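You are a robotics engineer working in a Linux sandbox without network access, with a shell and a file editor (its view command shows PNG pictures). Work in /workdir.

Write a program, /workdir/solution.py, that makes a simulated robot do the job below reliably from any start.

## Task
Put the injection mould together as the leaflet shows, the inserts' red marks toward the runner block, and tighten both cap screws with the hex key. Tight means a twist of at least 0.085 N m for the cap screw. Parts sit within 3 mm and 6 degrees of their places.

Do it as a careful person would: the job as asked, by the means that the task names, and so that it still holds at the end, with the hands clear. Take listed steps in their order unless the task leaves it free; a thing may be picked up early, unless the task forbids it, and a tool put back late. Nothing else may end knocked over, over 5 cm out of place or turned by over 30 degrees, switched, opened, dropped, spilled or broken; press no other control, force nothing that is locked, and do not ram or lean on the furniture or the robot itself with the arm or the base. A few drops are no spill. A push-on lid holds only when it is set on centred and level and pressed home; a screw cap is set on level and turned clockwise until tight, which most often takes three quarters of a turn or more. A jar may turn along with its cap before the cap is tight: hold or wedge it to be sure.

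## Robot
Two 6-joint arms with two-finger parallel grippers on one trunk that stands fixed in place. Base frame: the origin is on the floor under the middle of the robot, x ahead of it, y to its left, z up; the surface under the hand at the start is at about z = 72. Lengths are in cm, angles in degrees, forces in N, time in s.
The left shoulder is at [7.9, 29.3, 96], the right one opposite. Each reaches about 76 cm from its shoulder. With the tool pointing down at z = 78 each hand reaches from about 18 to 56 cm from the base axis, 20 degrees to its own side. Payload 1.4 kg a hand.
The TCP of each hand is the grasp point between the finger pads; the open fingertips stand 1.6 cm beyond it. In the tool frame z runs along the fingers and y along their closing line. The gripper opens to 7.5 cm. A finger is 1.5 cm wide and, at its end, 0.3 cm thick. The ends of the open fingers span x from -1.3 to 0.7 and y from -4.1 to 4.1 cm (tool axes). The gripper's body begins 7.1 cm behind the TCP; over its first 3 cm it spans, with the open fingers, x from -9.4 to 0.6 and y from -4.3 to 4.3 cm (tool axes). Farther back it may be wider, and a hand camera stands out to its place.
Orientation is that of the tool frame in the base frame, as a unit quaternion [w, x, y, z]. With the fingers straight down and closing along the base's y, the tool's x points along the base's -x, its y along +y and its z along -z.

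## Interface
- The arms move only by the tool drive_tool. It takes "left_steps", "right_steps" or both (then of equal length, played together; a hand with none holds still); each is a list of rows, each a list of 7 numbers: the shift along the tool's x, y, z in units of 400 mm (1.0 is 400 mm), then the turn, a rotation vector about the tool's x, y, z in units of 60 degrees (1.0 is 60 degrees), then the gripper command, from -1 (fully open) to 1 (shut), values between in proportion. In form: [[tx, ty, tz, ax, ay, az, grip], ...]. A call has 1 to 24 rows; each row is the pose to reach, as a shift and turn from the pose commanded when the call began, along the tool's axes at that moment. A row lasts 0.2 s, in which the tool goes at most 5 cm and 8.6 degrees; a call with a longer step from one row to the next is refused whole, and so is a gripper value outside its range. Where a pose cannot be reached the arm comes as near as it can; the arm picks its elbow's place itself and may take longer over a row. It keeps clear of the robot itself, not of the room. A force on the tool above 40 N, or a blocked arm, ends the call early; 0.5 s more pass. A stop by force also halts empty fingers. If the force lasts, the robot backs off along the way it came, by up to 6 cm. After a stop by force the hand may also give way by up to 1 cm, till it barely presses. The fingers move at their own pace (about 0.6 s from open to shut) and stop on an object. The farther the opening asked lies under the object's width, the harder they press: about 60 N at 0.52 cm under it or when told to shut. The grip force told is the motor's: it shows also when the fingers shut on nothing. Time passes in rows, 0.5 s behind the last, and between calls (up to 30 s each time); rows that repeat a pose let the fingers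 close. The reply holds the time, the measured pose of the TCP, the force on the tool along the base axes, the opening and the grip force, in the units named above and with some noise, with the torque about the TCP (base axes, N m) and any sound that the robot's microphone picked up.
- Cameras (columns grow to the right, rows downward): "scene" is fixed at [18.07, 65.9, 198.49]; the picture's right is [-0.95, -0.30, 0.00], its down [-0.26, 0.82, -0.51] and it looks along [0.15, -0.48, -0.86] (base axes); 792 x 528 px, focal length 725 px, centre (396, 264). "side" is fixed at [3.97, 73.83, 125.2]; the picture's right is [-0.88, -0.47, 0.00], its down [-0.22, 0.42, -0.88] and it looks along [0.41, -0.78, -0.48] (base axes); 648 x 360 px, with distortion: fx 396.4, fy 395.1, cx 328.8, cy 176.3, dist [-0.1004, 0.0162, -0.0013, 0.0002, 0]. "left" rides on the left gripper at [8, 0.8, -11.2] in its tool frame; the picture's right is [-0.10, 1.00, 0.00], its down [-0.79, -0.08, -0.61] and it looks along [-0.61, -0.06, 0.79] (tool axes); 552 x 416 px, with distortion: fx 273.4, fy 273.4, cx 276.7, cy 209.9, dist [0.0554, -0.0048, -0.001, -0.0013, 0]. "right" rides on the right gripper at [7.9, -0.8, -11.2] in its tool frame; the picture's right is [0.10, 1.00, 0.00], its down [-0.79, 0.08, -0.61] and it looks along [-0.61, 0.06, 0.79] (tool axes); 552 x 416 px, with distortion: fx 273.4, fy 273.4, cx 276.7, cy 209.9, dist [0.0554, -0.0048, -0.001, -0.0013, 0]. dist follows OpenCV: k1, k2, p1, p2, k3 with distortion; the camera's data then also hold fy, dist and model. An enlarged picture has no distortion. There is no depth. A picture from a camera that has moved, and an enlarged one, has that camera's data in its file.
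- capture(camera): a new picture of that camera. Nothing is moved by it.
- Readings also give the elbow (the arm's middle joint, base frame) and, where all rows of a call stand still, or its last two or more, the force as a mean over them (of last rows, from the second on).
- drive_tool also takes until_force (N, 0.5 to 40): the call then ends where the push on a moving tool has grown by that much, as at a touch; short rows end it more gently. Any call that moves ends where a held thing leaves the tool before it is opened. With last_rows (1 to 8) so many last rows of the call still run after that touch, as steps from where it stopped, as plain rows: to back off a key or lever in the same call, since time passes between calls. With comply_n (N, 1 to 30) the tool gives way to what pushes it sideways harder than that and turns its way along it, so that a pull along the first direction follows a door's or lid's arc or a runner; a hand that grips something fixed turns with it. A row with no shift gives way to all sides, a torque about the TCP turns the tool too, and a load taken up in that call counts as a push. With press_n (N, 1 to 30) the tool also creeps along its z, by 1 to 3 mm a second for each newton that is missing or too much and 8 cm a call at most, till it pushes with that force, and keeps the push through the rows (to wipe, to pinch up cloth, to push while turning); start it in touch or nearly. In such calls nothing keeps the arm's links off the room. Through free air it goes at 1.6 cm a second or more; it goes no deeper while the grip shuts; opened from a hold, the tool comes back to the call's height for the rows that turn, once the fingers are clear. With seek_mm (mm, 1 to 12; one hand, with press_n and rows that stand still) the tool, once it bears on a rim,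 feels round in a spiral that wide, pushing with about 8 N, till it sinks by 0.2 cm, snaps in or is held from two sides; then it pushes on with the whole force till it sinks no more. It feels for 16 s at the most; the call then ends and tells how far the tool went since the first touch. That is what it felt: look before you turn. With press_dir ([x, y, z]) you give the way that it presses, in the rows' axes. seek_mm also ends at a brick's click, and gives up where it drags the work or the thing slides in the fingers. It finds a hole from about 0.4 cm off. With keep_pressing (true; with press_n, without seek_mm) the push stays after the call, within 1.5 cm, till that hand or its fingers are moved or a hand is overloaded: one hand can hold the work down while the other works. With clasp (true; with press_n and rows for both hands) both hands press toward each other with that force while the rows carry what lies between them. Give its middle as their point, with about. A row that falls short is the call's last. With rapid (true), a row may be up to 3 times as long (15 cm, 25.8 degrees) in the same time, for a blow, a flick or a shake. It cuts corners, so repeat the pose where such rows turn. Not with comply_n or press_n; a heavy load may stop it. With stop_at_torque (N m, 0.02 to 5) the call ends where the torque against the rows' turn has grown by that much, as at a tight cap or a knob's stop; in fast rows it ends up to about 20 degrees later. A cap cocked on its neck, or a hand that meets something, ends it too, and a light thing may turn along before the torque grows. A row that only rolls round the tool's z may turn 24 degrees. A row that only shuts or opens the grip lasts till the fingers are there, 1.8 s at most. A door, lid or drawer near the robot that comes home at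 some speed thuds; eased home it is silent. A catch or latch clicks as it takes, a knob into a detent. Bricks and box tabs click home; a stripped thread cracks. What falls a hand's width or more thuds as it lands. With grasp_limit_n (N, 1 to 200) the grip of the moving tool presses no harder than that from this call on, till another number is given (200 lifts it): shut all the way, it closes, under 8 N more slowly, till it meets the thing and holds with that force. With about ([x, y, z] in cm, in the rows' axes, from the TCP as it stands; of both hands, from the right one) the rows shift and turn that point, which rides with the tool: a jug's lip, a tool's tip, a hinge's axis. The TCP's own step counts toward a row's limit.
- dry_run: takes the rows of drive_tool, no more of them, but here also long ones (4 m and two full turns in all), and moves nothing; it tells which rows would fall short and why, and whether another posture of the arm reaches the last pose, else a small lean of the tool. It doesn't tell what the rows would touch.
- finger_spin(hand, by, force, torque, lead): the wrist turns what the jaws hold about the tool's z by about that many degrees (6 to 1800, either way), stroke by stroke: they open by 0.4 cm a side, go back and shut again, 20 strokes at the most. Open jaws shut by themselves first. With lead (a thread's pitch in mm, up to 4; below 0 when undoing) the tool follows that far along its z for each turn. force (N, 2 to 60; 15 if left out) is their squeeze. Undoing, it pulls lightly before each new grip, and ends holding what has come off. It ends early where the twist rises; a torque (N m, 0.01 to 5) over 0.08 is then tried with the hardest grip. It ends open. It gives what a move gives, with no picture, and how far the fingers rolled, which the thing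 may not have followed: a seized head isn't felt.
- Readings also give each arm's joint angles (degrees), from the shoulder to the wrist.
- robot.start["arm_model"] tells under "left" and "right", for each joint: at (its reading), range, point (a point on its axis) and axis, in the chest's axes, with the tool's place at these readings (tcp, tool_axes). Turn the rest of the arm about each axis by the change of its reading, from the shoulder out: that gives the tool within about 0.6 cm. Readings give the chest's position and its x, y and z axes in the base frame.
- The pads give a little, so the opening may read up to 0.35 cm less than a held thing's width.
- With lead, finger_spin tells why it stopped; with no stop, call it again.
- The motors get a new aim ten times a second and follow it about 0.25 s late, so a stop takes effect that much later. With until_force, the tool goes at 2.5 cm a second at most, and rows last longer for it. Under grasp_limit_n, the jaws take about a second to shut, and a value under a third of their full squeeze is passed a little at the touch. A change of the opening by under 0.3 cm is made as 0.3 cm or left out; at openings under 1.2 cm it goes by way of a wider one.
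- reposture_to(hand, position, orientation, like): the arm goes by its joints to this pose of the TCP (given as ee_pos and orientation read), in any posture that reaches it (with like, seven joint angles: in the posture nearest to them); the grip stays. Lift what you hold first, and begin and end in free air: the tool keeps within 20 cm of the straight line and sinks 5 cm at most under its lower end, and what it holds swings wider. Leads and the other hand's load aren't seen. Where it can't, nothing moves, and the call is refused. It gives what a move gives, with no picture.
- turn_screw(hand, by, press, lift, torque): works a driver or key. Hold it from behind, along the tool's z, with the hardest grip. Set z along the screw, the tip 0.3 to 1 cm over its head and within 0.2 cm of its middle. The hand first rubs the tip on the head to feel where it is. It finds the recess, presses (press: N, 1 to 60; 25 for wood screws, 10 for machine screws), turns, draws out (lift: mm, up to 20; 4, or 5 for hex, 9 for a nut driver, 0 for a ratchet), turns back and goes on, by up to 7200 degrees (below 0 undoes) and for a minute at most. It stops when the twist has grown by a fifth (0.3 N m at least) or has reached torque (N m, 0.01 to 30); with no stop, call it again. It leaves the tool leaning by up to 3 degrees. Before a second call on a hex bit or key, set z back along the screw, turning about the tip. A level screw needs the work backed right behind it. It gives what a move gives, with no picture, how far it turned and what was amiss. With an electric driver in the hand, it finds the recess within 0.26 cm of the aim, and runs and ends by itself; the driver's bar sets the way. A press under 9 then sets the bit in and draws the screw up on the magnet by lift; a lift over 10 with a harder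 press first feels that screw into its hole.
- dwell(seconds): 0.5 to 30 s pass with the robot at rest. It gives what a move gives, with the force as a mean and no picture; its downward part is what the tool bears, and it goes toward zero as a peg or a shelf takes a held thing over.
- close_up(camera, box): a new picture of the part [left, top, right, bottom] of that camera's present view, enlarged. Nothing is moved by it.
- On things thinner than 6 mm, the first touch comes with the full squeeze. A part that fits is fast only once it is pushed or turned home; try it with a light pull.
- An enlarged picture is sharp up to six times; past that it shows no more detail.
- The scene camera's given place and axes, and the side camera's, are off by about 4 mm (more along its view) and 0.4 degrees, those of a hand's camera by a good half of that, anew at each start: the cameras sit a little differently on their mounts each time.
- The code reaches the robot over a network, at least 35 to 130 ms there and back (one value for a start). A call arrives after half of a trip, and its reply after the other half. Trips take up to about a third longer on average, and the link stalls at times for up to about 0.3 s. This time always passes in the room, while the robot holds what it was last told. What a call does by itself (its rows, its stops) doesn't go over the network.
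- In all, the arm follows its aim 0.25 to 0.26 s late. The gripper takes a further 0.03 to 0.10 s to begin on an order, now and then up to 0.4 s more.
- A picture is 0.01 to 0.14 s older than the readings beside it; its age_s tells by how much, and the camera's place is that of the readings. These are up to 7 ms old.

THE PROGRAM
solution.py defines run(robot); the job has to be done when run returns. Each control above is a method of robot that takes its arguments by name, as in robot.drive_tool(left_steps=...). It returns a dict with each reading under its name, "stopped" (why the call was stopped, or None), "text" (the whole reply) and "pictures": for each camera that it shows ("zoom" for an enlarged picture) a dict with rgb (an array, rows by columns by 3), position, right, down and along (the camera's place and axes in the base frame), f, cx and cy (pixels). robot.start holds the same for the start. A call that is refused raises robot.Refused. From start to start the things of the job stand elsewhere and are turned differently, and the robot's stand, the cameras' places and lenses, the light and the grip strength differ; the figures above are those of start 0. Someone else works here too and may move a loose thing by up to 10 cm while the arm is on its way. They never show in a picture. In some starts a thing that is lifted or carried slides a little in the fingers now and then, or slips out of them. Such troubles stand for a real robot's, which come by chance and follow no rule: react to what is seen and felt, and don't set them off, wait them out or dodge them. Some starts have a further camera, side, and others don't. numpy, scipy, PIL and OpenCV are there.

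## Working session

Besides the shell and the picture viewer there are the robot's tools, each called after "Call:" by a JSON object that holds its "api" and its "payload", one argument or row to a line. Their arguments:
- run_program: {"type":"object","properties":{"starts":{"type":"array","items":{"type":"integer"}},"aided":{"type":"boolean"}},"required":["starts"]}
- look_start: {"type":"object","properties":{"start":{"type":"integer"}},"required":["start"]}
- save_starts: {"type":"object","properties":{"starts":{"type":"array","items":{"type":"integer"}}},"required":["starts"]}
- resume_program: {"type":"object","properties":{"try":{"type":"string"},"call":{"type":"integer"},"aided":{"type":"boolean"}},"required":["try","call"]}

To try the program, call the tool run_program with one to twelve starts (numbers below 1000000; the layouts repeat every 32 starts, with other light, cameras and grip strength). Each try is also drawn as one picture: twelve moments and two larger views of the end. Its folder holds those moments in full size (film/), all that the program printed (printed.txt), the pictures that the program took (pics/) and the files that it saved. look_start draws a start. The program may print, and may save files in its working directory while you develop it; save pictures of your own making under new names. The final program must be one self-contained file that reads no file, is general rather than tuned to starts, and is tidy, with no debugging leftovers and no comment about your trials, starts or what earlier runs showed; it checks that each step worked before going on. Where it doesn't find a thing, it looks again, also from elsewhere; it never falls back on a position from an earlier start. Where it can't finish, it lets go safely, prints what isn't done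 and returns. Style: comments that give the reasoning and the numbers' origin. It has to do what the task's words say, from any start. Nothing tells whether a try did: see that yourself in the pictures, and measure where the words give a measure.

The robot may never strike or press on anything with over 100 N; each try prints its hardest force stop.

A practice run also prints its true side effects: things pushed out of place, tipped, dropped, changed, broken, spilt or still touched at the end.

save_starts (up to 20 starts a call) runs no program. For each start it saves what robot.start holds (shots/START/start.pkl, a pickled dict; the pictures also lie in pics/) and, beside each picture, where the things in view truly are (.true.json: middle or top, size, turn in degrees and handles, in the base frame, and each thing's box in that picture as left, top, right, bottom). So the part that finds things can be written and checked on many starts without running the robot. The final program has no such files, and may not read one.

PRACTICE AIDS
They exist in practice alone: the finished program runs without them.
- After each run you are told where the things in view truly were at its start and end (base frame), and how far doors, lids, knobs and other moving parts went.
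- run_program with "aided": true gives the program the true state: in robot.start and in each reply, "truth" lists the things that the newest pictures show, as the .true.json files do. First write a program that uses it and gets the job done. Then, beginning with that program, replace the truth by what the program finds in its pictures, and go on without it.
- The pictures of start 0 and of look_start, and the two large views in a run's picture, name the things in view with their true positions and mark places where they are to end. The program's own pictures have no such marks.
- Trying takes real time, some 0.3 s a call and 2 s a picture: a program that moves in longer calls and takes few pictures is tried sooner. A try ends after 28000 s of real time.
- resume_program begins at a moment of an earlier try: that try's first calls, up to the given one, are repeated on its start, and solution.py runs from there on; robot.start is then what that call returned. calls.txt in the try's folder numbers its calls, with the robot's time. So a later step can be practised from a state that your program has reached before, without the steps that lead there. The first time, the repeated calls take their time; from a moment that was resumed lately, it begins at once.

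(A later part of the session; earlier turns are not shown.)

```bash
cd /workdir && cat src/40_arm.py src/45_room.py src/47_plan.py
```

```text
# ---------------------------------------------------------------- one arm

# The chain of robot.start["arm_model"] in closed form. Joints: 0 turns the shoulder,
# 1 and 2 lift upper arm and forearm, 3 and 4 pitch and yaw the wrist, 5 rolls the hand.
UPPER_ARM, FOREARM, FOREARM_RISE, WRIST_DROP = 26.4, 24.5, 6.0, 7.4
TCP_FROM_WRIST = pose(DOWN, (-4.4, 0, -16.63))
JOINT_AXES = (2, 1, 1, 1, 0, 2)
LOWEST = np.array([-120, -60, 19, -86, -86, -116.0])    # the elbow is straight at 14
HIGHEST = np.array([120, 110, 170, 86, 86, 116.0])

# Measured joint by joint. Friction keeps a sliding joint so many degrees behind its aim, and
# more for each N m that it bears; a load that the motors don't know of bends it by SOFTNESS.
FRICTION, FRICTION_PER_LOAD = np.array([0.5, 0.63, 1.1, 1.5, 1.15, 1.05]), np.array([0, 0.15, 0, 0.34, 0.85, 0])
SOFTNESS = np.array([0.7, 0.7, 0.55, 4.4, 3.5, 5.7])
ARM_WEIGHTS = [(2, (8, 0, 4), 10), (3, (2, 0, -4), 4), (6, (-3, 0, -12), 9)]     # link, place on it, N
# A joint at rest is moved finely by a jerk of one row: it goes JERK_GAIN of what that exceeds JERK_FLOOR by.
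JERK_FLOOR = np.array([[0.7, 3.0, 1.4, 1.8, 1.35, 1.3], [0.7, 2.2, 1.4, 1.55, 1.35, 1.3]])    # backward, forward
JERK_GAIN = np.array([0.3, 0.35, 0.5, 0.35, 0.3, 0.35])
ROW_UNITS = np.array([40, 40, 40, 60, 60, 60.0])
# What the arm's fitted errors leave unexplained (cm, degrees), and the way over which it changes.
LOCAL_ERROR, LOCAL_RANGE = np.array([0.12] * 3 + [0.25] * 3), 25.0


def links(side, q):
    """The frames of the six links and of the tool, in the base frame."""
    offsets = [(6, 30 * side, 96), (2, 0, 0), (0, 0, UPPER_ARM), (FOREARM, 0, FOREARM_RISE), (0, 0, -WRIST_DROP), (0, 0, 0)]
    frames = [np.eye(4)]
    for axis, angle, offset in zip(JOINT_AXES, q - (0, 0, 90, 90, 0, 0), offsets):
        frames.append(frames[-1] @ pose(rot(angle * np.eye(3)[axis]), offset))
    return frames[1:] + [frames[-1] @ TCP_FROM_WRIST]


def joints_for(side, T):
    """The joint angles, elbow up, for tool poses in the base frame. Out of reach, the elbow is at its limit."""
    wrist = T @ inv(TCP_FROM_WRIST)
    R, (x, y, z) = wrist[..., :3, :3], np.moveaxis(wrist[..., :3, 3] - (6, 30 * side, 96), -1, 0)
    swivel = np.arctan2(y, x)
    c, s = np.cos(swivel)[..., None], np.sin(swivel)[..., None]
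    ahead, across = c * R[..., 0, :] + s * R[..., 1, :], c * R[..., 1, :] - s * R[..., 0, :]
    pitch = np.arctan2(ahead[..., 2], R[..., 2, 2])
    x, z = np.hypot(x, y) - 2 + WRIST_DROP * np.sin(pitch), z + WRIST_DROP * np.cos(pitch)
    forearm = np.hypot(FOREARM, FOREARM_RISE)
    c = (x * x + z * z - UPPER_ARM ** 2 - forearm ** 2) / (2 * UPPER_ARM * forearm)
    straight = np.arctan2(FOREARM_RISE, FOREARM)
    bend = np.clip(np.arccos(np.clip(c, -1, 1)), LOWEST[2] * RAD - straight, HIGHEST[2] * RAD - straight)
    lift = np.arctan2(x, z) - np.arctan2(forearm * np.sin(bend), UPPER_ARM + forearm * c)
    elbow = bend + straight
    return np.stack([swivel, lift, elbow, pitch + np.pi - lift - elbow, np.arcsin(np.clip(-across[..., 2], -1, 1)),
                     np.arctan2(across[..., 0], across[..., 1])], -1) / RAD


def leeway(q):
    """Degrees to the nearest joint's limit, below 0 where a pose is out of reach."""
    return np.minimum(q - LOWEST, HIGHEST - q).min(-1) - 0.01


def slopes(function, size):
    """How each of a function's arguments twists the pose that it returns."""
    back = inv(function(np.zeros(size)))
    return np.array([twist(back @ function(step)) / 0.01 for step in 0.01 * np.eye(size)]).T


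class Arm:
    """Drives one arm, and keeps track of where its tool truly is in the station's frame.

    The motors' readings are some degrees off. A Kalman filter, fed by the hand's camera,
    holds the robot's place at the station, an offset for each joint, and a local remainder.
    """

    def __init__(self, robot, name):
        self.robot, self.name, self.side = robot, name, 1 if name == "left" else -1
        self.read(robot.start)
        self.lens = robot.start["pictures"][name]
        self.mount = inv(self.flange(self.q)) @ given_pose(self.lens)
        self.base, self.offsets, self.local = np.eye(4), np.zeros(6), np.zeros(6)
        self.doubt = np.diag(np.r_[2, 2, 0.4, 0.6, 0.6, 1.5, 1, 1.5, 2, 3, 3, 3.5, LOCAL_ERROR] ** 2)
        self.seen_at, self.unrest = self.q, 0.0             # play and flex change at every move
        self.aim, self.grip = None, -1.0
        self.floor = JERK_FLOOR.copy()                      # learnt in use
        self.held, self.held_width = None, 0.0
        self.grasp = self.gripped = None                    # the held part's pose in the tool's frame, now and at first

    # ---- where the arm is

    def read(self, reply):
        self.reply = reply
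        angles, side = reply[self.name + "_joint angles"], self.side
        q = np.array([-side * angles[0], angles[1], angles[3], angles[4], side * (angles[5] - 90), side * angles[6]])
        # The angles come in tenths of a degree; the TCP's reading is finer.
        T = self.flange(q)
        J = T[:3, :3] @ slopes(lambda d: self.flange(q + d), 6)[:3]
        gap = np.array(reply[self.name + "_ee_pos"]) - T[:3, 3]
        self.q = q + J.T @ np.linalg.solve(J @ J.T + 0.15 * np.eye(3), gap)
        self.opening = reply[self.name + "_opening"]

    def flange(self, q):
        """The tool's pose as the robot reckons it."""
        return links(self.side, q)[-1]

    def tool(self, q=None, change=np.zeros(18)):
        """The tool's true pose, now or at other readings."""
        q = self.q if q is None else q
        shoulder = shift(6, 30 * self.side, 96)
        base = self.base @ shoulder @ from_twist(change[:6]) @ inv(shoulder)
        return base @ self.flange(q + self.offsets + change[6:12]) @ from_twist(self.local + change[12:])

    def joints(self, T):
        """The readings at which the tool truly is at T (one pose or many)."""
        return joints_for(self.side, inv(self.base) @ T @ inv(from_twist(self.local))) - self.offsets

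    def camera(self):
        return self.tool() @ self.mount

    def camera_doubt(self):
        """The covariance of the camera's pose, and how the filter's state moves that pose."""
        moved = twist(inv(self.flange(self.seen_at)) @ self.flange(self.q))
        fade = np.exp(-(norm(moved[:3]) + 0.25 * norm(moved[3:])) / LOCAL_RANGE - self.unrest)
        self.seen_at, self.unrest = self.q, 0.01
        self.local = self.local * fade
        scale = np.r_[np.ones(12), np.full(6, fade)]
        self.doubt = self.doubt * np.outer(scale, scale)
        self.doubt[12:, 12:] += np.diag(LOCAL_ERROR ** 2) * (1 - fade ** 2)
        H = slopes(lambda change: self.tool(change=change) @ self.mount, 18)
        return H @ self.doubt @ H.T, H

    def correct(self, seen, information, covariance, H):
        """Takes in a camera pose that was fitted with this covariance as its tie."""
        gain = self.doubt @ H.T @ np.linalg.inv(covariance)
        change = gain @ twist(inv(self.camera()) @ seen)
        after = np.linalg.inv(np.linalg.inv(covariance) + information / 2)
        self.doubt = self.doubt - gain @ (covariance - after) @ gain.T
        shoulder = shift(6, 30 * self.side, 96)
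        self.base = self.base @ shoulder @ from_twist(change[:6]) @ inv(shoulder)
        self.offsets = self.offsets + change[6:12]
        self.local = twist(inv(self.base @ self.flange(self.q + self.offsets)) @ seen @ inv(self.mount))

    # ---- driving

    def call(self, control, **arguments):
        """One of the robot's own routines; afterwards its aim is no longer known."""
        self.read(getattr(self.robot, control)(**arguments))
        self.aim, self.unrest = None, self.unrest + 1
        return self.reply

    def relax(self):
        """Sets the aim to where the arm stands. Rows count from the aim, so it has to be known."""
        T, aim = self.flange(self.q), self.q
        x, y, z, w = Rotation.from_matrix(T[:3, :3]).as_quat().tolist()
        self.call("reposture_to", hand=self.name, position=T[:3, 3].tolist(), orientation=[w, x, y, z],
                  like=self.reply[self.name + "_joint angles"])
        self.aim = aim

    def loads(self, q):
        """The torques (N m) that the arm's own weight, and what it holds, put on the joints."""
        frames = links(self.side, q + self.offsets)

        def torques(link, place, weight):
            point = at(frames[link], place)
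            return np.array([-weight * np.cross(F[:3, axis], point - F[:3, 3])[2] / 100 * (joint <= link)
                             for joint, (F, axis) in enumerate(zip(frames, JOINT_AXES))])
        held = torques(6, at(self.grasp, self.held.kind.middle), self.held.kind.weight) if self.held else 0
        return sum(torques(*w) for w in ARM_WEIGHTS), held

    def friction(self):
        return FRICTION + FRICTION_PER_LOAD * np.abs(sum(self.loads(self.q)))

    def sag(self, q):
        """How far the joints give: the motors carry all but a twentieth of the arm, and nothing of its load."""
        own, held = self.loads(q)
        return SOFTNESS * (own / 20 + held)

    def drive(self, aims, **options):
        """Plays joint aims, a row each, or more where a step is too long. False if it was stopped."""
        if self.aim is None:
            self.relax()
        limit = (3 if options.get("rapid") else 1) * np.array([4.7, 8.2])
        rows = [self.aim]
        self.unrest += 0.15 if options.get("rapid") else 0.6
        for aim in aims:
            aim = np.clip(aim - self.sag(aim), LOWEST - 1.5, HIGHEST + 1.5)
            step = twist(inv(self.flange(rows[-1])) @ self.flange(aim))
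            parts = int(max(norm(step[:3]) / limit[0], norm(step[3:]) / limit[1])) + 1
            rows += list(np.linspace(rows[-1], aim, parts + 1)[1:])
        for k in range(1, len(rows), 24):
            back = inv(self.flange(self.aim))
            steps = [[*(twist(back @ self.flange(q)) / ROW_UNITS).tolist(), self.grip] for q in rows[k:k + 24]]
            self.read(self.robot.drive_tool(**{self.name + "_steps": steps}, **options))
            self.aim = rows[k:k + 24][-1]
            if self.reply["stopped"]:
                self.aim = None
                return False
        return True

    def follow(self, path, **options):
        """Goes along a path of joint angles, each joint's aim ahead by its friction."""
        path = np.array([self.q] + list(path))
        way = np.sign(np.diff(path, axis=0)) * (np.abs(path - path[0]).max(0) > 0.1)
        aims = path[1:] + way * self.friction()
        return self.drive([*aims, aims[-1], path[-1]], **options)

    def line(self, T, step):
        """Joint angles along the straight line to T, a step (cm) apart."""
        begin = self.tool()
        change = twist(inv(begin) @ T)
        n = int(max(norm(change[:3]), norm(change[3:]) / 4) / step) + 1
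        poses = np.array([begin @ from_twist(change * k / n) for k in range(1, n + 1)])
        return np.clip(self.joints(poses), LOWEST, HIGHEST)

    def jerk(self, change):
        """Moves the joints by about so much, and learns from how far they went."""
        before, way = self.q, np.sign(change) * (np.abs(change) > 0.015)
        floor = ((change > 0).astype(int), range(6))
        wanted = np.minimum(np.abs(change), 0.5)
        self.drive([before + way * (self.floor[floor] + wanted / JERK_GAIN), before + way * wanted], rapid=True)
        went = (self.q - before) * way
        short = (wanted - went) / JERK_GAIN + 0.15 * (went < 0.02)
        self.floor[floor] += 0.35 * np.clip(short, -0.7, 0.7) * np.abs(way)
        self.floor += 0.03 * (JERK_FLOOR - self.floor)

    def sweep(self, point):
        """How each joint moves a point of the tool (cm a degree), and turns the tool about the upright."""
        T = self.tool()
        J = slopes(lambda d: self.tool(self.q + d) @ shift(point), 6)
        return np.r_[T[:3, :3] @ J[:3], [T[2, :3] @ J[3:]]]

    def miss(self, T, point):
        """How far a point of the tool is from its place at T, and how far the tool is turned."""
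        now = self.tool()
        return np.r_[at(T, point) - at(now, point), rotvec(T[:3, :3] @ now[:3, :3].T)[2]]

    def nudge(self, miss, sweep, within):
        """One jerk of the wrist against a miss (two ways and a turn), unless that is within the tolerance."""
        tolerance = np.array(within)[[0, 0, 1]]
        miss, J = miss / tolerance, sweep[:, 3:] / tolerance[:, None]
        if max(norm(miss[:2]), abs(miss[2])) < 1:
            return False
        change = np.linalg.solve(J.T @ J + weights(2, 2, 2), J.T @ miss)
        self.jerk(np.r_[0, 0, 0, change * (np.abs(change) * np.linalg.norm(J, axis=0) > 0.35)])
        return True

    def set_grip(self, opening, **options):
        self.grip = float(np.clip(1 - opening / 3.75, -1, 1))
        return self.drive([self.q], **options)

    # ---- looking

    def picture(self, points=None, border=1.0):
        """A picture of the hand's camera, enlarged round some points if they are given."""
        if points is None:
            picture = self.robot.capture(camera=self.name)["pictures"][self.name]
        else:
            whole = View(self.lens, self.camera())
            uv, size = whole.project(points), np.array([whole.width, whole.height])
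            extent = uv.max(0) - uv.min(0) + 2 * border * whole.scale(np.mean(points, 0))
            half = size / 2 * np.clip((extent / size).max(), 1 / 6, 1)
            middle = np.clip((uv.max(0) + uv.min(0)) / 2, half, size - half)
            corners = np.r_[middle - half, middle + half].round().astype(int).tolist()
            picture = self.robot.close_up(camera=self.name, box=corners)["pictures"]["zoom"]
        view = View(picture, self.camera())
        view.hiders = [Body(hand_shape(round(self.opening, 1)), inv(self.mount), margin=0.12)]
        return view
# ---------------------------------------------------------------- keeping clear

# What stands round the station, in its frame and a little enlarged: the trolley's tray
# that overhangs the table, the leaflet on its stand, and the wall.
FURNITURE = [box((7, 90), (50.5, 110), (33, 42)), box((10, 90), (58, 110), (-5, 42)),
             Solid([(x, y, z) for y in (-27, 25) for x, z in ((22.5, -1), (35.5, 27), (50, 27), (50, -1))]),
             box(span(90), (-90, -64), (-5, 90))]
# The beam that carries the arms, and the mast on it, in the base frame.
TRUNK = [box((-7, 17), span(43), (80, 86)), box((-7, 6), span(6), (86, 170))]
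# Balls that cover the arm: the link, the place on it, and the radius.
ARM_BALLS = ([(1, (0, 0, z), 4.5) for z in (19, 26.4)] + [(2, (x, 0, 6), 3.8) for x in (4, 9, 14, 19)]
             + [(3, (0, 0, 0), 4.2), (3, (6, 0, -WRIST_DROP), 3.8), (4, (0, 0, 0), 3.5), (5, (0, 0, -4), 3.3)])


@functools.lru_cache(None)
def hand_points(opening, side):
    """Points on the hand, each with the room that it needs: more far from the fingertips,
    since an error in the hand's lean shows there."""
    rim = np.array([(0.6, -6.1, 2.9), (0.6, -3.5, 1.75), (0.6, -1.13, 0.77), (0.6, 1.6, 0.3), (-0.5, 1.6, 0.3), (-1.4, 0.7, 0.45),
                    (-3.05, -1.7, 0.9), (-5.1, -3.5, 1.2), (-7, -4.5, 1.2), (-9.4, -5.1, 1.0)])
    rim = np.r_[rim, (rim[1:] + rim[:-1]) / 2]
    points = [(x, way * (opening / 2 + t), z) for x, z, thickness in rim for t in (0, thickness) for way in (-1, 1)]
    points += itertools.product((-9.4, -6, -2.5, 0.6), (-5, -2.5, 0, 2.5, 5), (-7,))
    points += itertools.product((-9.4, 0.6), (-5, 5), (-10,))
    points = np.array(points)
    room = 0.04 * np.linalg.norm(points - (0, 0, 1.6), axis=1)
    camera = [(8.3, 0.8 * side, -11.5, 1.9), (5, 0.5 * side, -11.5, 0.9)]
    return np.r_[np.c_[points, room], camera]


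def arm_balls(arm, q):
    frames = links(arm.side, q + arm.offsets)
    return np.array([[*at(arm.base, at(frames[link], place)), radius] for link, place, radius in ARM_BALLS])


class Surroundings:
    """All that one arm, with what it holds, has to keep clear of."""

    def __init__(self, bench, arm, ignore=None):
        self.arm = arm
        other = bench.other(arm)
        parts = [p for p in bench.parts if p.T is not None and p is not ignore and p is not arm.held]
        self.ground = Crowd([(s, np.eye(4)) for s in bench.mat.shape.solids])
        self.things = Crowd([(s, b.T) for b in [bench.racks, bench.bolster] + parts for s in b.shape.solids]
                            + [(s, np.eye(4)) for s in FURNITURE] + [(s, arm.base) for s in TRUNK])
        self.small = np.concatenate([p.points() for p in parts] + [at(bench.racks.T, bench.racks.shape.edges[::12, :3])])
        hand = at(other.tool(), [(-4.4, 0, -7), (0, 0, -1), (8, 0, -11)])
        self.balls = np.r_[arm_balls(other, other.q), np.c_[hand, (7, 5, 3)]]

    def room(self, q, opening, load=True):
        """How far (cm) the arm at these readings is from the ground, and from all else."""
        arm, opening = self.arm, round(opening, 1)
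        T, hand = arm.tool(q), hand_points(opening, arm.side)
        balls = np.r_[np.c_[at(T, hand[:, :3]), hand[:, 3]], arm_balls(arm, q) + (0, 0, 0, 0.5)]
        if load and arm.held is not None:
            balls = np.r_[balls, np.pad(at(T @ arm.grasp, arm.held.kind.points), ((0, 0), (0, 1)))]
        centres, radii = balls[:, :3], balls[:, 3]
        near = at(inv(T), self.small[np.linalg.norm(self.small - T[:3, 3], axis=1) < 14])
        room = [(self.things.clearance(centres) - radii).min(),
                (np.linalg.norm(centres[::3, None] - self.balls[:, :3], axis=2) - radii[::3, None] - self.balls[:, 3]).min() - 3]
        room += [s.clearance(near).min() for s in hand_shape(opening).solids if len(near)]
        return (self.ground.clearance(centres) - radii).min(), min(room)

    def passable(self, a, b, margin=1.6):
        """Whether the straight way between two sets of joint angles is free. The margin covers the
        lag and play of a moving arm; where an end is tighter, the way may not be tighter still."""
        n = int(np.abs((b - a) * (1, 1, 0.8, 0.5, 0.4, 0.25)).sum() / 2) + 2
        way = np.linspace(a, b, n + 1)
        for k in sorted(range(1, n), key=lambda k: -(k & -k)):      # coarse to fine
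            if min(self.room(way[k], self.arm.opening)) < min(margin, 0.3 * min(k, n - k)):
                return False
        return True

    def route(self, goal):
        """Joint angles to pass through on the way to the goal, or None."""
        arm = self.arm
        if self.passable(arm.q, goal):
            return [goal]
        ways = [[arm.joints(shift(0, 0, rise) @ arm.tool(q)) for q in (arm.q, goal)] for rise in (3, 6, 10, 15)]
        chance = np.random.default_rng(0)
        for size in np.linspace(0.3, 2, 150):
            # Drawing the upper arm back both lifts the hand and brings it in.
            change = size * chance.normal((0, -12, 3, 0, 0, 0), (6, 10, 10, 12, 6, 12))
            ways.append([arm.q + change, goal + change] if chance.random() < 0.6 else [(arm.q + goal) / 2 + 1.5 * change])
        for way in ways:
            way = [q for q in way if leeway(q) > 0 and min(self.room(q, arm.opening)) > 1.6]
            if way and all(self.passable(a, b) for a, b in zip([arm.q] + way, way + [goal])):
                return way + [goal]
        return None
# ---------------------------------------------------------------- which hand, which grasp, and where to change it

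HOVER = 3.5        # the hand comes down and goes up over this height, straight
CARRY_COST = 6     # of one more picking up and setting down, against the costs below


class Move:
    """One carry: the part's pose at either end is turned so that the grasp fits it as it is."""

    def __init__(self, arm, grasp, begin, end, opening, last):
        self.arm, self.grasp, self.begin, self.end, self.opening, self.last = arm, grasp, begin, end, opening, last


def pose_costs(arm, T):
    """Favours an upright hand with level jaws, and joints well inside their ranges."""
    lean = np.arccos(np.clip(-T[..., 2, 2], -1, 1)) / RAD
    sideways = np.arcsin(np.clip(T[..., 2, 1], -1, 1)) / RAD
    q = arm.joints(T)
    spare = np.minimum(leeway(q), leeway(arm.joints(shift(0, 0, HOVER) @ T)))
    cost = (lean / 35) ** 2 + (sideways / 14) ** 2 + 3 * np.clip(1 - spare / 14, 0, 1) ** 2 + 0.3 * (q[..., 5] / 90) ** 2
    cost += (np.maximum(52 - q[..., 2], 0) / 9) ** 2     # a nearly straight elbow swings far for a small step
    return np.where((spare > 2) & (lean < 62) & (np.abs(sideways) < 24), cost, NEVER)


def hand_room(around, T, width):
    """The widest useful opening for taking or leaving a part at this tool pose, and the cost of being cramped."""
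    heights = [around.arm.joints(shift(0, 0, rise) @ T) for rise in (0, HOVER / 2, HOVER)]
    best, shut = (NEVER, None), around.room(heights[0], width, load=False)
    for spare, cost in ((1.8, 0), (1.2, 0.5), (0.7, 1.5)):
        opening = min(width + spare, 7.5)
        ground, room = np.min([around.room(q, opening, load=False) for q in heights] + [shut], 0)
        if ground > -0.15 and room > 0.02:
            best = min(best, (cost + 4 * max(0.0, 1 - room / 0.5), opening), key=lambda b: b[0])
            if room > 0.5:
                break
    return best


def free_spots(bench, part, count=4):
    """Places on the mat for laying a part down: clear of all else, and handy for the arms."""
    things = Crowd([(s, b.T) for b in [bench.racks, bench.bolster] + [p for p in bench.parts if p.T is not None and p is not part]
                    for s in b.shape.solids])
    grid = np.array([(x, y, 0.3) for x in np.arange(-13, 14) for y in np.arange(-39, 40)])
    edge = np.minimum(np.minimum(grid[:, 0] - MAT_X[0], MAT_X[1] - grid[:, 0]), MAT_Y[1] - np.abs(grid[:, 1]))
    room = np.minimum(things.clearance(grid), edge + 1) - min(part.kind.radius, 4)
    ahead = at(inv(bench.arms[0].base), grid)
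    far = np.max([np.hypot(ahead[:, 0] - 6, ahead[:, 1] - 30 * side) for side in (1, -1)], 0)
    score = np.minimum(room, 4.5) - 0.25 * np.maximum(far - 46, 0) - 0.5 * np.maximum(29 - ahead[:, 0], 0)
    score[room < 1] = -NEVER
    spots = []
    while len(spots) < count and score.max() > -NEVER:
        spots.append(grid[score.argmax()] * (1, 1, 0))
        score[np.linalg.norm(grid - spots[-1], axis=1) < 7] = -NEVER
    return spots


def plan_moves(bench, part, goal, shunned=()):
    """The cheapest carries, four at most, that take the part to the goal; None if there are none.
    Reach is tested for all poses at once, room only for those that a plan would use."""
    kind = part.kind
    stops = [part.T, goal]
    for spot, rest in itertools.product(free_spots(bench, part), kind.rests):
        any_way = kind.round and abs(rest[2, 2]) > 0.9
        stops += [shift(spot) @ S @ rest for S in about_axis(1 if any_way else 12)]
    ways = list(itertools.product(bench.arms, kind.grasps))
    poses = np.array(stops)[:, None] @ kind.turns                    # stop, turn
    cost = np.stack([pose_costs(arm, poses @ grasp.G) + grasp.cost / 2 for arm, grasp in ways], 1)
    cost[1] += np.array([grasp.mould for _, grasp in ways])[:, None]
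    cost[1, :, poses[1, :, 2, 2] * goal[2, 2] < 0] = NEVER
    for k, (arm, grasp) in enumerate(ways):
        cost[0, k] += 3 * list(shunned).count((arm, grasp))
    around = {arm: Surroundings(bench, arm, ignore=part) for arm in bench.arms}
    for surroundings in around.values():
        surroundings.balls = surroundings.balls[:1] + (0, 0, 100, 0)    # the other arm will make way
    openings = {}
    for _ in range(1500):
        best = cost.min(2)                                           # stop, way
        reached, came = np.r_[0, np.full(len(stops) - 1, np.inf)], {}
        for _ in range(4):
            leaving = reached[:, None] + best
            arriving = leaving.min(0) + best + CARRY_COST
            for stop in np.flatnonzero(arriving.min(1) < reached - 1e-6):
                way = arriving[stop].argmin()
                came[stop] = (leaving[:, way].argmin(), way)
            reached = np.minimum(reached, arriving.min(1))
        if reached[1] >= NEVER:
            return None
        chain, stop = [], 1
        while stop:
            before, way = came[stop]
            chain.insert(0, [(s, way, cost[s, way].argmin()) for s in (before, stop)])
            stop = before
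        untested = [key for ends in chain for key in ends if key not in openings]
        if not untested:
            return [Move(*ways[a[1]], poses[a[0], a[2]], poses[b[0], b[2]], (openings[a], openings[b]), b[0] == 1) for a, b in chain]
        for key in untested:
            arm, grasp = ways[key[1]]
            cramped, openings[key] = hand_room(around[arm], poses[key[0], key[2]] @ grasp.G, grasp.width)
            cost[key] += cramped
    return None
```

```bash
cd /workdir && cat src/50_bench.py src/55_finding.py
```

```text
# ---------------------------------------------------------------- the bench

class Setback(Exception):
    """A step didn't work out; it can be tried again from what is then seen."""


PADS = np.array([0, 0, 1.1])       # where the fingers hold things, in the tool's frame
# How a held part may lie off the pose in which it was gripped, about the pads: it can't move along the closing line.
HELD_FAST, SLIPPED = spread(0.06, 0.03, 0.04, 0.5, 1.2, 0.6), spread(0.25, 0.04, 0.3, 1, 7, 1.5)


class Bench:
    def __init__(self, robot):
        self.robot = robot
        self.arms = [Arm(robot, "left"), Arm(robot, "right")]
        self.mat, self.racks, self.bolster = (Body(s(), np.eye(4)) for s in (mat_shape, racks_shape, bolster_shape))
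        self.fixtures = [self.mat, self.racks, self.bolster]
        self.parts = [Part(kind) for kind in PARTS]
        self.chance = np.random.default_rng(0)
        for arm in self.arms:       # a first guess, till the station has been found: in the middle of the arms' reach
            arm.base = shift(-44, 14, -72.8)

    def other(self, arm):
        return self.arms[arm is self.arms[0]]

    def lying_about(self, *but):
        held = [arm.held for arm in self.arms]
        return [p for p in self.parts if p.T is not None and p not in held and p not in but]

    # ---- moving

    def travel(self, arm, q):
        way = Surroundings(self, arm).route(q) if leeway(q) > 0 else None
        if way is None:
            raise Setback(f"no free way for the {arm.name} arm")
        path = [arm.q]
        for corner in way:
            # Rows of about 3 cm or 7 degrees; a rest at each corner keeps the lagging arm from cutting it.
            n = int(np.abs((corner - path[-1]) / (4, 4, 5, 6, 6, 7)).max()) + 1
            ease = np.linspace(0, 1, n + 3)[1:]
            path += list(path[-1] + np.outer(ease - 0.1 * np.sin(2 * np.pi * ease), corner - path[-1]))
        if not arm.follow(path[1:]):
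            raise Setback(f"the {arm.name} arm was stopped: {arm.reply['stopped']}")

    def go(self, arm, T):
        self.park(self.other(arm))
        self.travel(arm, arm.joints(T))

    def park(self, arm):
        """Drawn in at its own side, the hand 15 cm over the table."""
        q = np.array([25.0 * arm.side, -5, 115, 65, 0, 0])
        if np.abs(arm.q - q).max() > 5:
            self.travel(arm, q)

    # ---- seeing

    def measure_mount(self, arm):
        """The camera sits some millimetres off its given place; the fingertips show where."""
        arm.set_grip(3.2)
        fingers = Body(hand_shape(round(arm.opening, 2)), np.eye(4))
        view = arm.picture(at(arm.tool(), [(0.6, -2.4, 1.6), (0.6, 2.4, 1.6), (0.6, 0, -2.5)]), 0.6)
        view.T, view.hiders = arm.mount, []
        found = align(view, [fingers], spread(0.25, 0.25, 0.35, 0.2, 0.2, 0.2), [], camera=True)[1] > 0.7
        if found:
            arm.mount = view.T
        return found

    def look(self, arm, points=None, border=1.0):
        """Takes a picture, and sets the arm's pose right by what it shows of the station."""
        covariance, H = arm.camera_doubt()
        view = arm.picture(points, border)
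        if arm.held is not None:
            view.hiders.append(Body(arm.held.shape, inv(arm.mount) @ arm.grasp, margin=0.15))
        # A scrap of the mat's edge in an enlarged picture would mislead more than it tells.
        marks = self.fixtures[points is not None:] + [p for p in self.lying_about() if p.fitted and not p.kind.round]
        good, share, information = align(view, marks, covariance, self.lying_about(*marks), camera=True)
        view.located = good > 20 and share > 0.45
        if view.located:
            arm.correct(view.T, information, covariance, H)
        view.T = arm.camera()
        return view

    def track(self, view, part, doubt):
        """Sets a part's pose right from a picture. False, and no change, if it isn't about there."""
        before = part.T
        good, share, information = align(view, [part], doubt, self.fixtures + self.lying_about(part))
        if good < 12 or share < 0.5:
            part.T = before
            return False
        part.doubt = np.linalg.inv(np.linalg.inv(doubt) + information / 2)
        return True

    def measure_grasp(self, arm, view):
        """Sets the held part's pose in the hand right. False if it isn't seen there any more."""
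        part, view.hiders = arm.held, view.hiders[:1]
        fits = []
        for doubt in (HELD_FAST, SLIPPED):
            part.T = arm.tool() @ arm.gripped
            if self.track(view, part, carried(doubt, inv(arm.gripped) @ shift(PADS))):
                fits.append((part.match - 0.12 * (doubt is SLIPPED), doubt is SLIPPED, part.T))
            if part.match > 0.75 or part.seen < 70:
                break
        if fits:
            _, slipped, part.T = max(fits, key=lambda f: f[0])
            arm.grasp = inv(arm.tool()) @ part.T
            if slipped:
                arm.gripped = arm.grasp
        part.T = arm.tool() @ arm.grasp
        return bool(fits)
# ---------------------------------------------------------------- finding the station and the parts

TABLE_AREA = ((-19.5, 24.0), (-56.0, 54.0))     # where a loose part can be, in front of the leaflet
DIRECTIONS = 8


class Evidence:
    """For each pixel and each direction, how much speaks for an edge there that nothing known explains."""

    def __init__(self, view, level, outlined=(), covered=()):
        self.view, self.level = view, level
        angles = np.arange(DIRECTIONS) * np.pi / DIRECTIONS
        across = (edge_response(view, level) @ np.float32([np.cos(angles), np.sin(angles)])) ** 2
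        known = np.zeros(across.shape[:2], np.uint8)
        for body in outlined:
            for u, v in self.pixels(Outline(view, body, [], most=3000).uv):
                cv2.circle(known, (int(u), int(v)), 3, 1, -1)
        for body, T in [(b, b.T) for b in covered] + [(b, view.T @ b.T) for b in view.hiders]:
            for solid in body.shape.solids:
                if at(inv(view.T) @ T, solid.corners)[:, 2].min() > 1:
                    hull = cv2.convexHull(self.pixels(view.project(at(T, solid.corners))))
                    cv2.polylines(cv2.fillConvexPoly(known, hull, 1), [hull], True, 1, 7)
        across[known > 0] = 0
        self.across = cv2.dilate(across, np.ones((3, 3)))
        # An edge of a shape gains where the picture has one, and loses where the picture is plain.
        gain = np.where(known[..., None] > 0, -0.1, self.across - 0.35).transpose(2, 0, 1)
        self.border = 60
        self.gain = np.pad(gain, ((0, 0), (self.border,) * 2, (self.border,) * 2), constant_values=-0.1).astype(np.float32)

    def pixels(self, uv):
        return np.round((uv + 0.5) / self.level - 0.5).astype(np.int32)

    def has_corners(self, points, reach):
        """Whether edges of two directions lie within reach (cm) of each point: a shadow's or a table's edge has one."""
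        found = []
        for point, (u, v) in zip(points, self.pixels(self.view.project(points))):
            n = int(reach * self.view.scale(point) / self.level)
            best = self.across[max(v - n, 0):v + n + 1, max(u - n, 0):u + n + 1].max((0, 1), initial=0)
            found.append(np.minimum(best, np.roll(best, DIRECTIONS // 2)).max() > 0.42)
        return np.array(found, bool)

    def scores(self, shape, poses, reach):
        """How well a shape fits at each pose, shifted across the view by up to reach (cm); and those shifted poses."""
        view, eye, middle = self.view, self.view.T[:3, 3], poses[:, :3, 3].mean(0)
        eyes = np.einsum("hji,hj->hi", poses[:, :3, :3], eye - poses[:, :3, 3])
        edges = np.array([visible_edges(shape, tuple(e)) for e in np.round(6 * unit(eyes)).tolist()])
        local = inv(view.T) @ poses
        begin, end = (view.pixels((p @ local[:, :3, :3].transpose(0, 2, 1) + local[:, None, :3, 3]).reshape(-1, 3))
                      for p in (edges[..., :3], edges[..., :3] + edges[..., 3:]))
        along, scale = end - begin, view.scale(middle)
        direction = np.round(np.arctan2(-along[:, 0], along[:, 1]) / np.pi * DIRECTIONS).astype(int) % DIRECTIONS
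        n = min(int(reach * scale / self.level / 2) + 1, self.border // 4)
        _, rows, columns = self.gain.shape
        u, v = np.clip(self.pixels(begin) + self.border, 2 * n, (columns - 1 - 2 * n, rows - 1 - 2 * n)).T
        shifts = 2 * np.array(list(itertools.product(range(-n, n + 1), repeat=2)))
        index = ((direction * rows + v) * columns + u).astype(np.int32)[:, None] + (shifts @ (1, columns)).astype(np.int32)
        length = (np.linalg.norm(along, axis=1) / scale).astype(np.float32).reshape(len(poses), 1, -1)
        total = (length @ self.gain.take(index).reshape(len(poses), -1, len(shifts)))[:, 0]
        moved = poses.copy()
        moved[:, :3, 3] = view.on_level(view.project(middle) + self.level * shifts, middle[2])[total.argmax(1)] - middle + poses[:, :3, 3]
        return total.max(1), moved


@functools.lru_cache(None)
def visible_edges(shape, toward):
    """Sixty-four pieces (beginning, extent) of the edges that a shape shows to a far eye."""
    eye = 30 * unit(toward)
    edges = shape.seen_from(eye)
    edges = edges[::max(1, len(edges) // 400)] * np.r_[np.ones(10), max(1, len(edges) // 400)]
    for solid in shape.solids:
        edges = edges[~solid.hides(edges[:, :3], eye, -0.04)]
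    way = np.cumsum(edges[:, 10])
    picked = edges[np.searchsorted(way, (np.arange(64) + 0.5) / 64 * way[-1])]
    return np.c_[picked[:, :3], picked[:, 3:6] * way[-1] / 64]


def find_station(bench):
    """Looks for the bolster with the right hand's camera, and takes the station's frame from it."""
    arm = bench.arms[1]
    for y, lean in ((-16, 15), (-8, 22), (-26, 8)):
        bench.travel(arm, joints_for(arm.side, pose(rot(-lean * Y) @ DOWN, (33, y, 97))))
        view = arm.picture()
        evidence, found = Evidence(view, 2), []
        grid = np.array([(x, y, 0) for x in range(-15, 16, 3) for y in range(-24, 25, 3)], float)
        for spot in grid[view.inside(view.project(grid), 20)]:
            poses = np.array([pose(rot(yaw * Z), spot) for yaw in range(-24, 25, 3)])
            scores, poses = evidence.scores(bench.bolster.shape, poses, 1.8)
            found.append((scores.max(), poses[scores.argmax()]))
        for _, T in sorted(found, key=lambda f: -f[0])[:3]:
            view.T = inv(T) @ arm.camera()
            good, share, information = align(view, bench.fixtures, spread(0.7, 0.7, 1, 2, 2, 2), [], camera=True)
            if good > 150 and share > 0.65:
                bench.arms[0].base = arm.base = inv(T) @ arm.base
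                arm.correct(view.T, information, *arm.camera_doubt())
                return
    raise Setback("the bolster is nowhere to be seen")


def support(bench, points):
    """The height of what lies under each point: the table, the mat, or the top of what is fixed on it."""
    level = np.full(len(points), TABLE)
    for body in bench.fixtures + [p for p in bench.parts if p.fitted and not p.kind.round]:
        for solid in body.shape.solids:
            corners = at(body.T, solid.corners)
            over = ((points[:, :2] > corners[:, :2].min(0)) & (points[:, :2] < corners[:, :2].max(0))).all(1)
            level[over] = np.maximum(level[over], corners[:, 2].max())
    return level


def way_off_mat(point, reach):
    """The direction across the mat's edge, if that is within reach of the point."""
    beyond = np.array([MAT_X[0] - point[0], point[0] - MAT_X[1], MAT_Y[0] - point[1], point[1] - MAT_Y[1]])
    return (-X, X, -Y, Y)[beyond.argmax()] if abs(beyond.max()) < reach else None


def guesses(evidence, kinds, spot, reach, count=1):
    """The likeliest (score, kind, pose) of a part that is seen against this spot of the ground."""
    eye, found = evidence.view.T[:3, 3], []
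    for kind in kinds:
        poses = kind.lies
        outward = way_off_mat(spot, min(kind.radius, 6) + 1)
        if outward is not None:
            # A part across the mat's edge is tilted, by 20 degrees at the most.
            steps = (0, 4, 8, 13) if kind is PLATE else (0, 9, 18)
            poses = np.concatenate([turn(tilt * np.cross(Z, outward)) @ poses for tilt in steps])
        middles = poses[:, :3, :3] @ kind.middle
        heights = middles[:, 2] + poses[:, 2, 3]
        poses = poses.copy()
        poses[:, :3, 3] = spot + np.outer(heights, (eye - spot) / (eye - spot)[2]) - middles
        scores, poses = evidence.scores(kind.shape, poses, reach)
        for _ in range(count):
            best = scores.argmax()
            found.append((scores[best], kind, poses[best]))
            alike = np.einsum("hij,sij->hs", poses[:, :3, :3], (poses[best] @ kind.turns)[:, :3, :3]).max(1) > 2.92
            scores[alike] = -np.inf
    return sorted(found, key=lambda f: -f[0])


def resting_doubt(part, sideways, turned, upward=0.05):
    """How unsure a lying part's pose is: it stays on what it rests on, and that is level except at the mat's edge."""
    tilted = 0.8 if way_off_mat(part.middle(), part.kind.radius) is None else max(0.8, turned / 1.5)
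    return carried(spread(sideways, sideways, upward, tilted, tilted, turned), inv(part.T) @ shift(part.middle()))


def identify(bench, arm, points, least):
    """Takes an enlarged picture round some points, and settles which missing part lies there and how."""
    view = arm.picture(points, 1.2)
    eye, middle = view.T[:3, 3], (points.min(0) + points.max(0)) / 2
    spot = view.on_level(view.project(middle), points[:, 2].min())[0]
    evidence = Evidence(view, max(1.0, view.scale(middle) / 15), bench.fixtures, bench.lying_about())
    missing = {p.kind: p for p in bench.parts if p.T is None}
    fits = []
    for score, kind, T in guesses(evidence, missing, spot, 1.0, 4)[:6]:
        part = missing[kind]
        part.T = T
        if score > 0 and bench.track(view, part, resting_doubt(part, 0.15, 4, 0.15)):
            skin = at(part.T, kind.skin)
            for _ in range(3):      # along the line of sight, till it rests on something
                sink = (eye - part.middle()) / (eye - part.middle())[2] * (support(bench, skin) - skin[:, 2]).max()
                part.T, skin = shift(sink) @ part.T, skin + sink
            if bench.track(view, part, resting_doubt(part, 0.05, 2)) and part.match > least:
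                fits.append(((part.match - 0.5) * part.length, part, part.T))
        part.T = None
    if fits:
        _, part, T = max(fits, key=lambda f: f[0])
        part.T = T
        return part
    return None


def in_plain_view(view, points, bodies=()):
    uv = view.project(points)
    near = np.linalg.norm(points - view.T[:3, 3], axis=1) < 42
    return near & view.inside(uv, 14) & (uv[:, 1] < 0.55 * view.height) & ~view.hidden(points, list(bodies))


def detect(bench, arm, view, least):
    """Finds what missing parts this picture shows: in their racks first, then lying loose."""
    for part in [p for p in bench.parts if p.T is None]:
        for T in part.kind.homes:
            points = at(T, part.kind.points)
            if in_plain_view(view, points).mean() > 0.9 and all(norm(p.middle() - at(T, part.kind.middle)) > 1 for p in bench.lying_about()):
                part.T = T
                if bench.track(arm.picture(points), part, spread(0.15, 0.15, 0.05, 1, 1, 1)) and part.match > least - 0.05:
                    break
                part.T = None
    kinds = {p.kind for p in bench.parts if p.T is None and (p.lost or not p.kind.homes)}
    evidence = Evidence(view, 1, bench.fixtures, bench.lying_about())
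    spots = table_grid(bench, 2.0)
    spots = spots[in_plain_view(view, spots)]
    found = [g for spot in spots[evidence.has_corners(spots, 1.8)] for g in guesses(evidence, kinds, spot, 1.1)[:1]]
    tried = []
    for score, kind, T in sorted(found, key=lambda f: -f[0]):
        middle = at(T, kind.middle)
        taken = any(min(s.clearance(at(inv(p.T), middle)) for s in p.shape.solids) < 0.8 for p in bench.lying_about())
        if score > 0.6 and not taken and all(norm(middle - other) > 1.5 for other in tried) and len(tried) < 12:
            tried.append(middle)
            if any(p.T is None for p in bench.parts):
                identify(bench, arm, at(T, kind.points), least)


def table_grid(bench, step):
    grid = np.array([(x, y, 0) for x in np.arange(*TABLE_AREA[0], step) for y in np.arange(*TABLE_AREA[1], step)])
    grid[:, 2] = support(bench, grid)
    return grid


def look_toward(bench, spot, chance, variety):
    """Takes a camera to where it has the spot 26 cm off and clear of the fingers. Returns its arm, or None."""
    options = []
    for arm in bench.arms:
        sight = at(arm.mount, 26 * unit([0, -0.42, 1]))
        poses = np.array([pose(R, spot - R @ sight) for R in
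                          (rot(yaw * Z) @ rot(-lean * Y) @ DOWN for yaw in range(-120, 121, 15) for lean in (-12, 0, 12, 24, 36))])
        costs = pose_costs(arm, poses) + variety * chance.random(len(poses)) + np.abs(arm.joints(poses) - arm.q).max(1) / 150
        options += [(cost, arm, T) for cost, T in zip(costs, poses) if cost < NEVER and T[2, 3] > 9]
    for _, arm, T in sorted(options, key=lambda o: o[0])[:30]:
        bench.park(bench.other(arm))
        if min(Surroundings(bench, arm).room(arm.joints(T), arm.opening)) > 3:
            bench.go(arm, T)
            return arm
    return None


def search(bench, enough, near, rounds=3):
    """Looks over the table, from a place outward, till enough() has been found. Each round
    looks from other sides, and is a little less particular."""
    cells = table_grid(bench, 3.0)
    neighbours = np.linalg.norm(cells[:, None] - cells, axis=2) < 9
    for count in range(rounds):
        unseen = np.ones(len(cells), bool)
        while unseen.sum() > 3 and not enough():
            worth = (neighbours @ unseen.astype(float)) * unseen * np.exp(-np.linalg.norm(cells - near, axis=1) / 20)
            spot = cells[worth.argmax()]
            unseen &= np.linalg.norm(cells - spot, axis=1) > 5
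            arm = look_toward(bench, spot, bench.chance, 2.5 * count)
            if arm is not None:
                view = bench.look(arm)
                detect(bench, arm, view, 0.68 - 0.06 * count)
                unseen &= ~in_plain_view(view, cells + Z, bench.fixtures[1:] + bench.lying_about())
    return enough()
```

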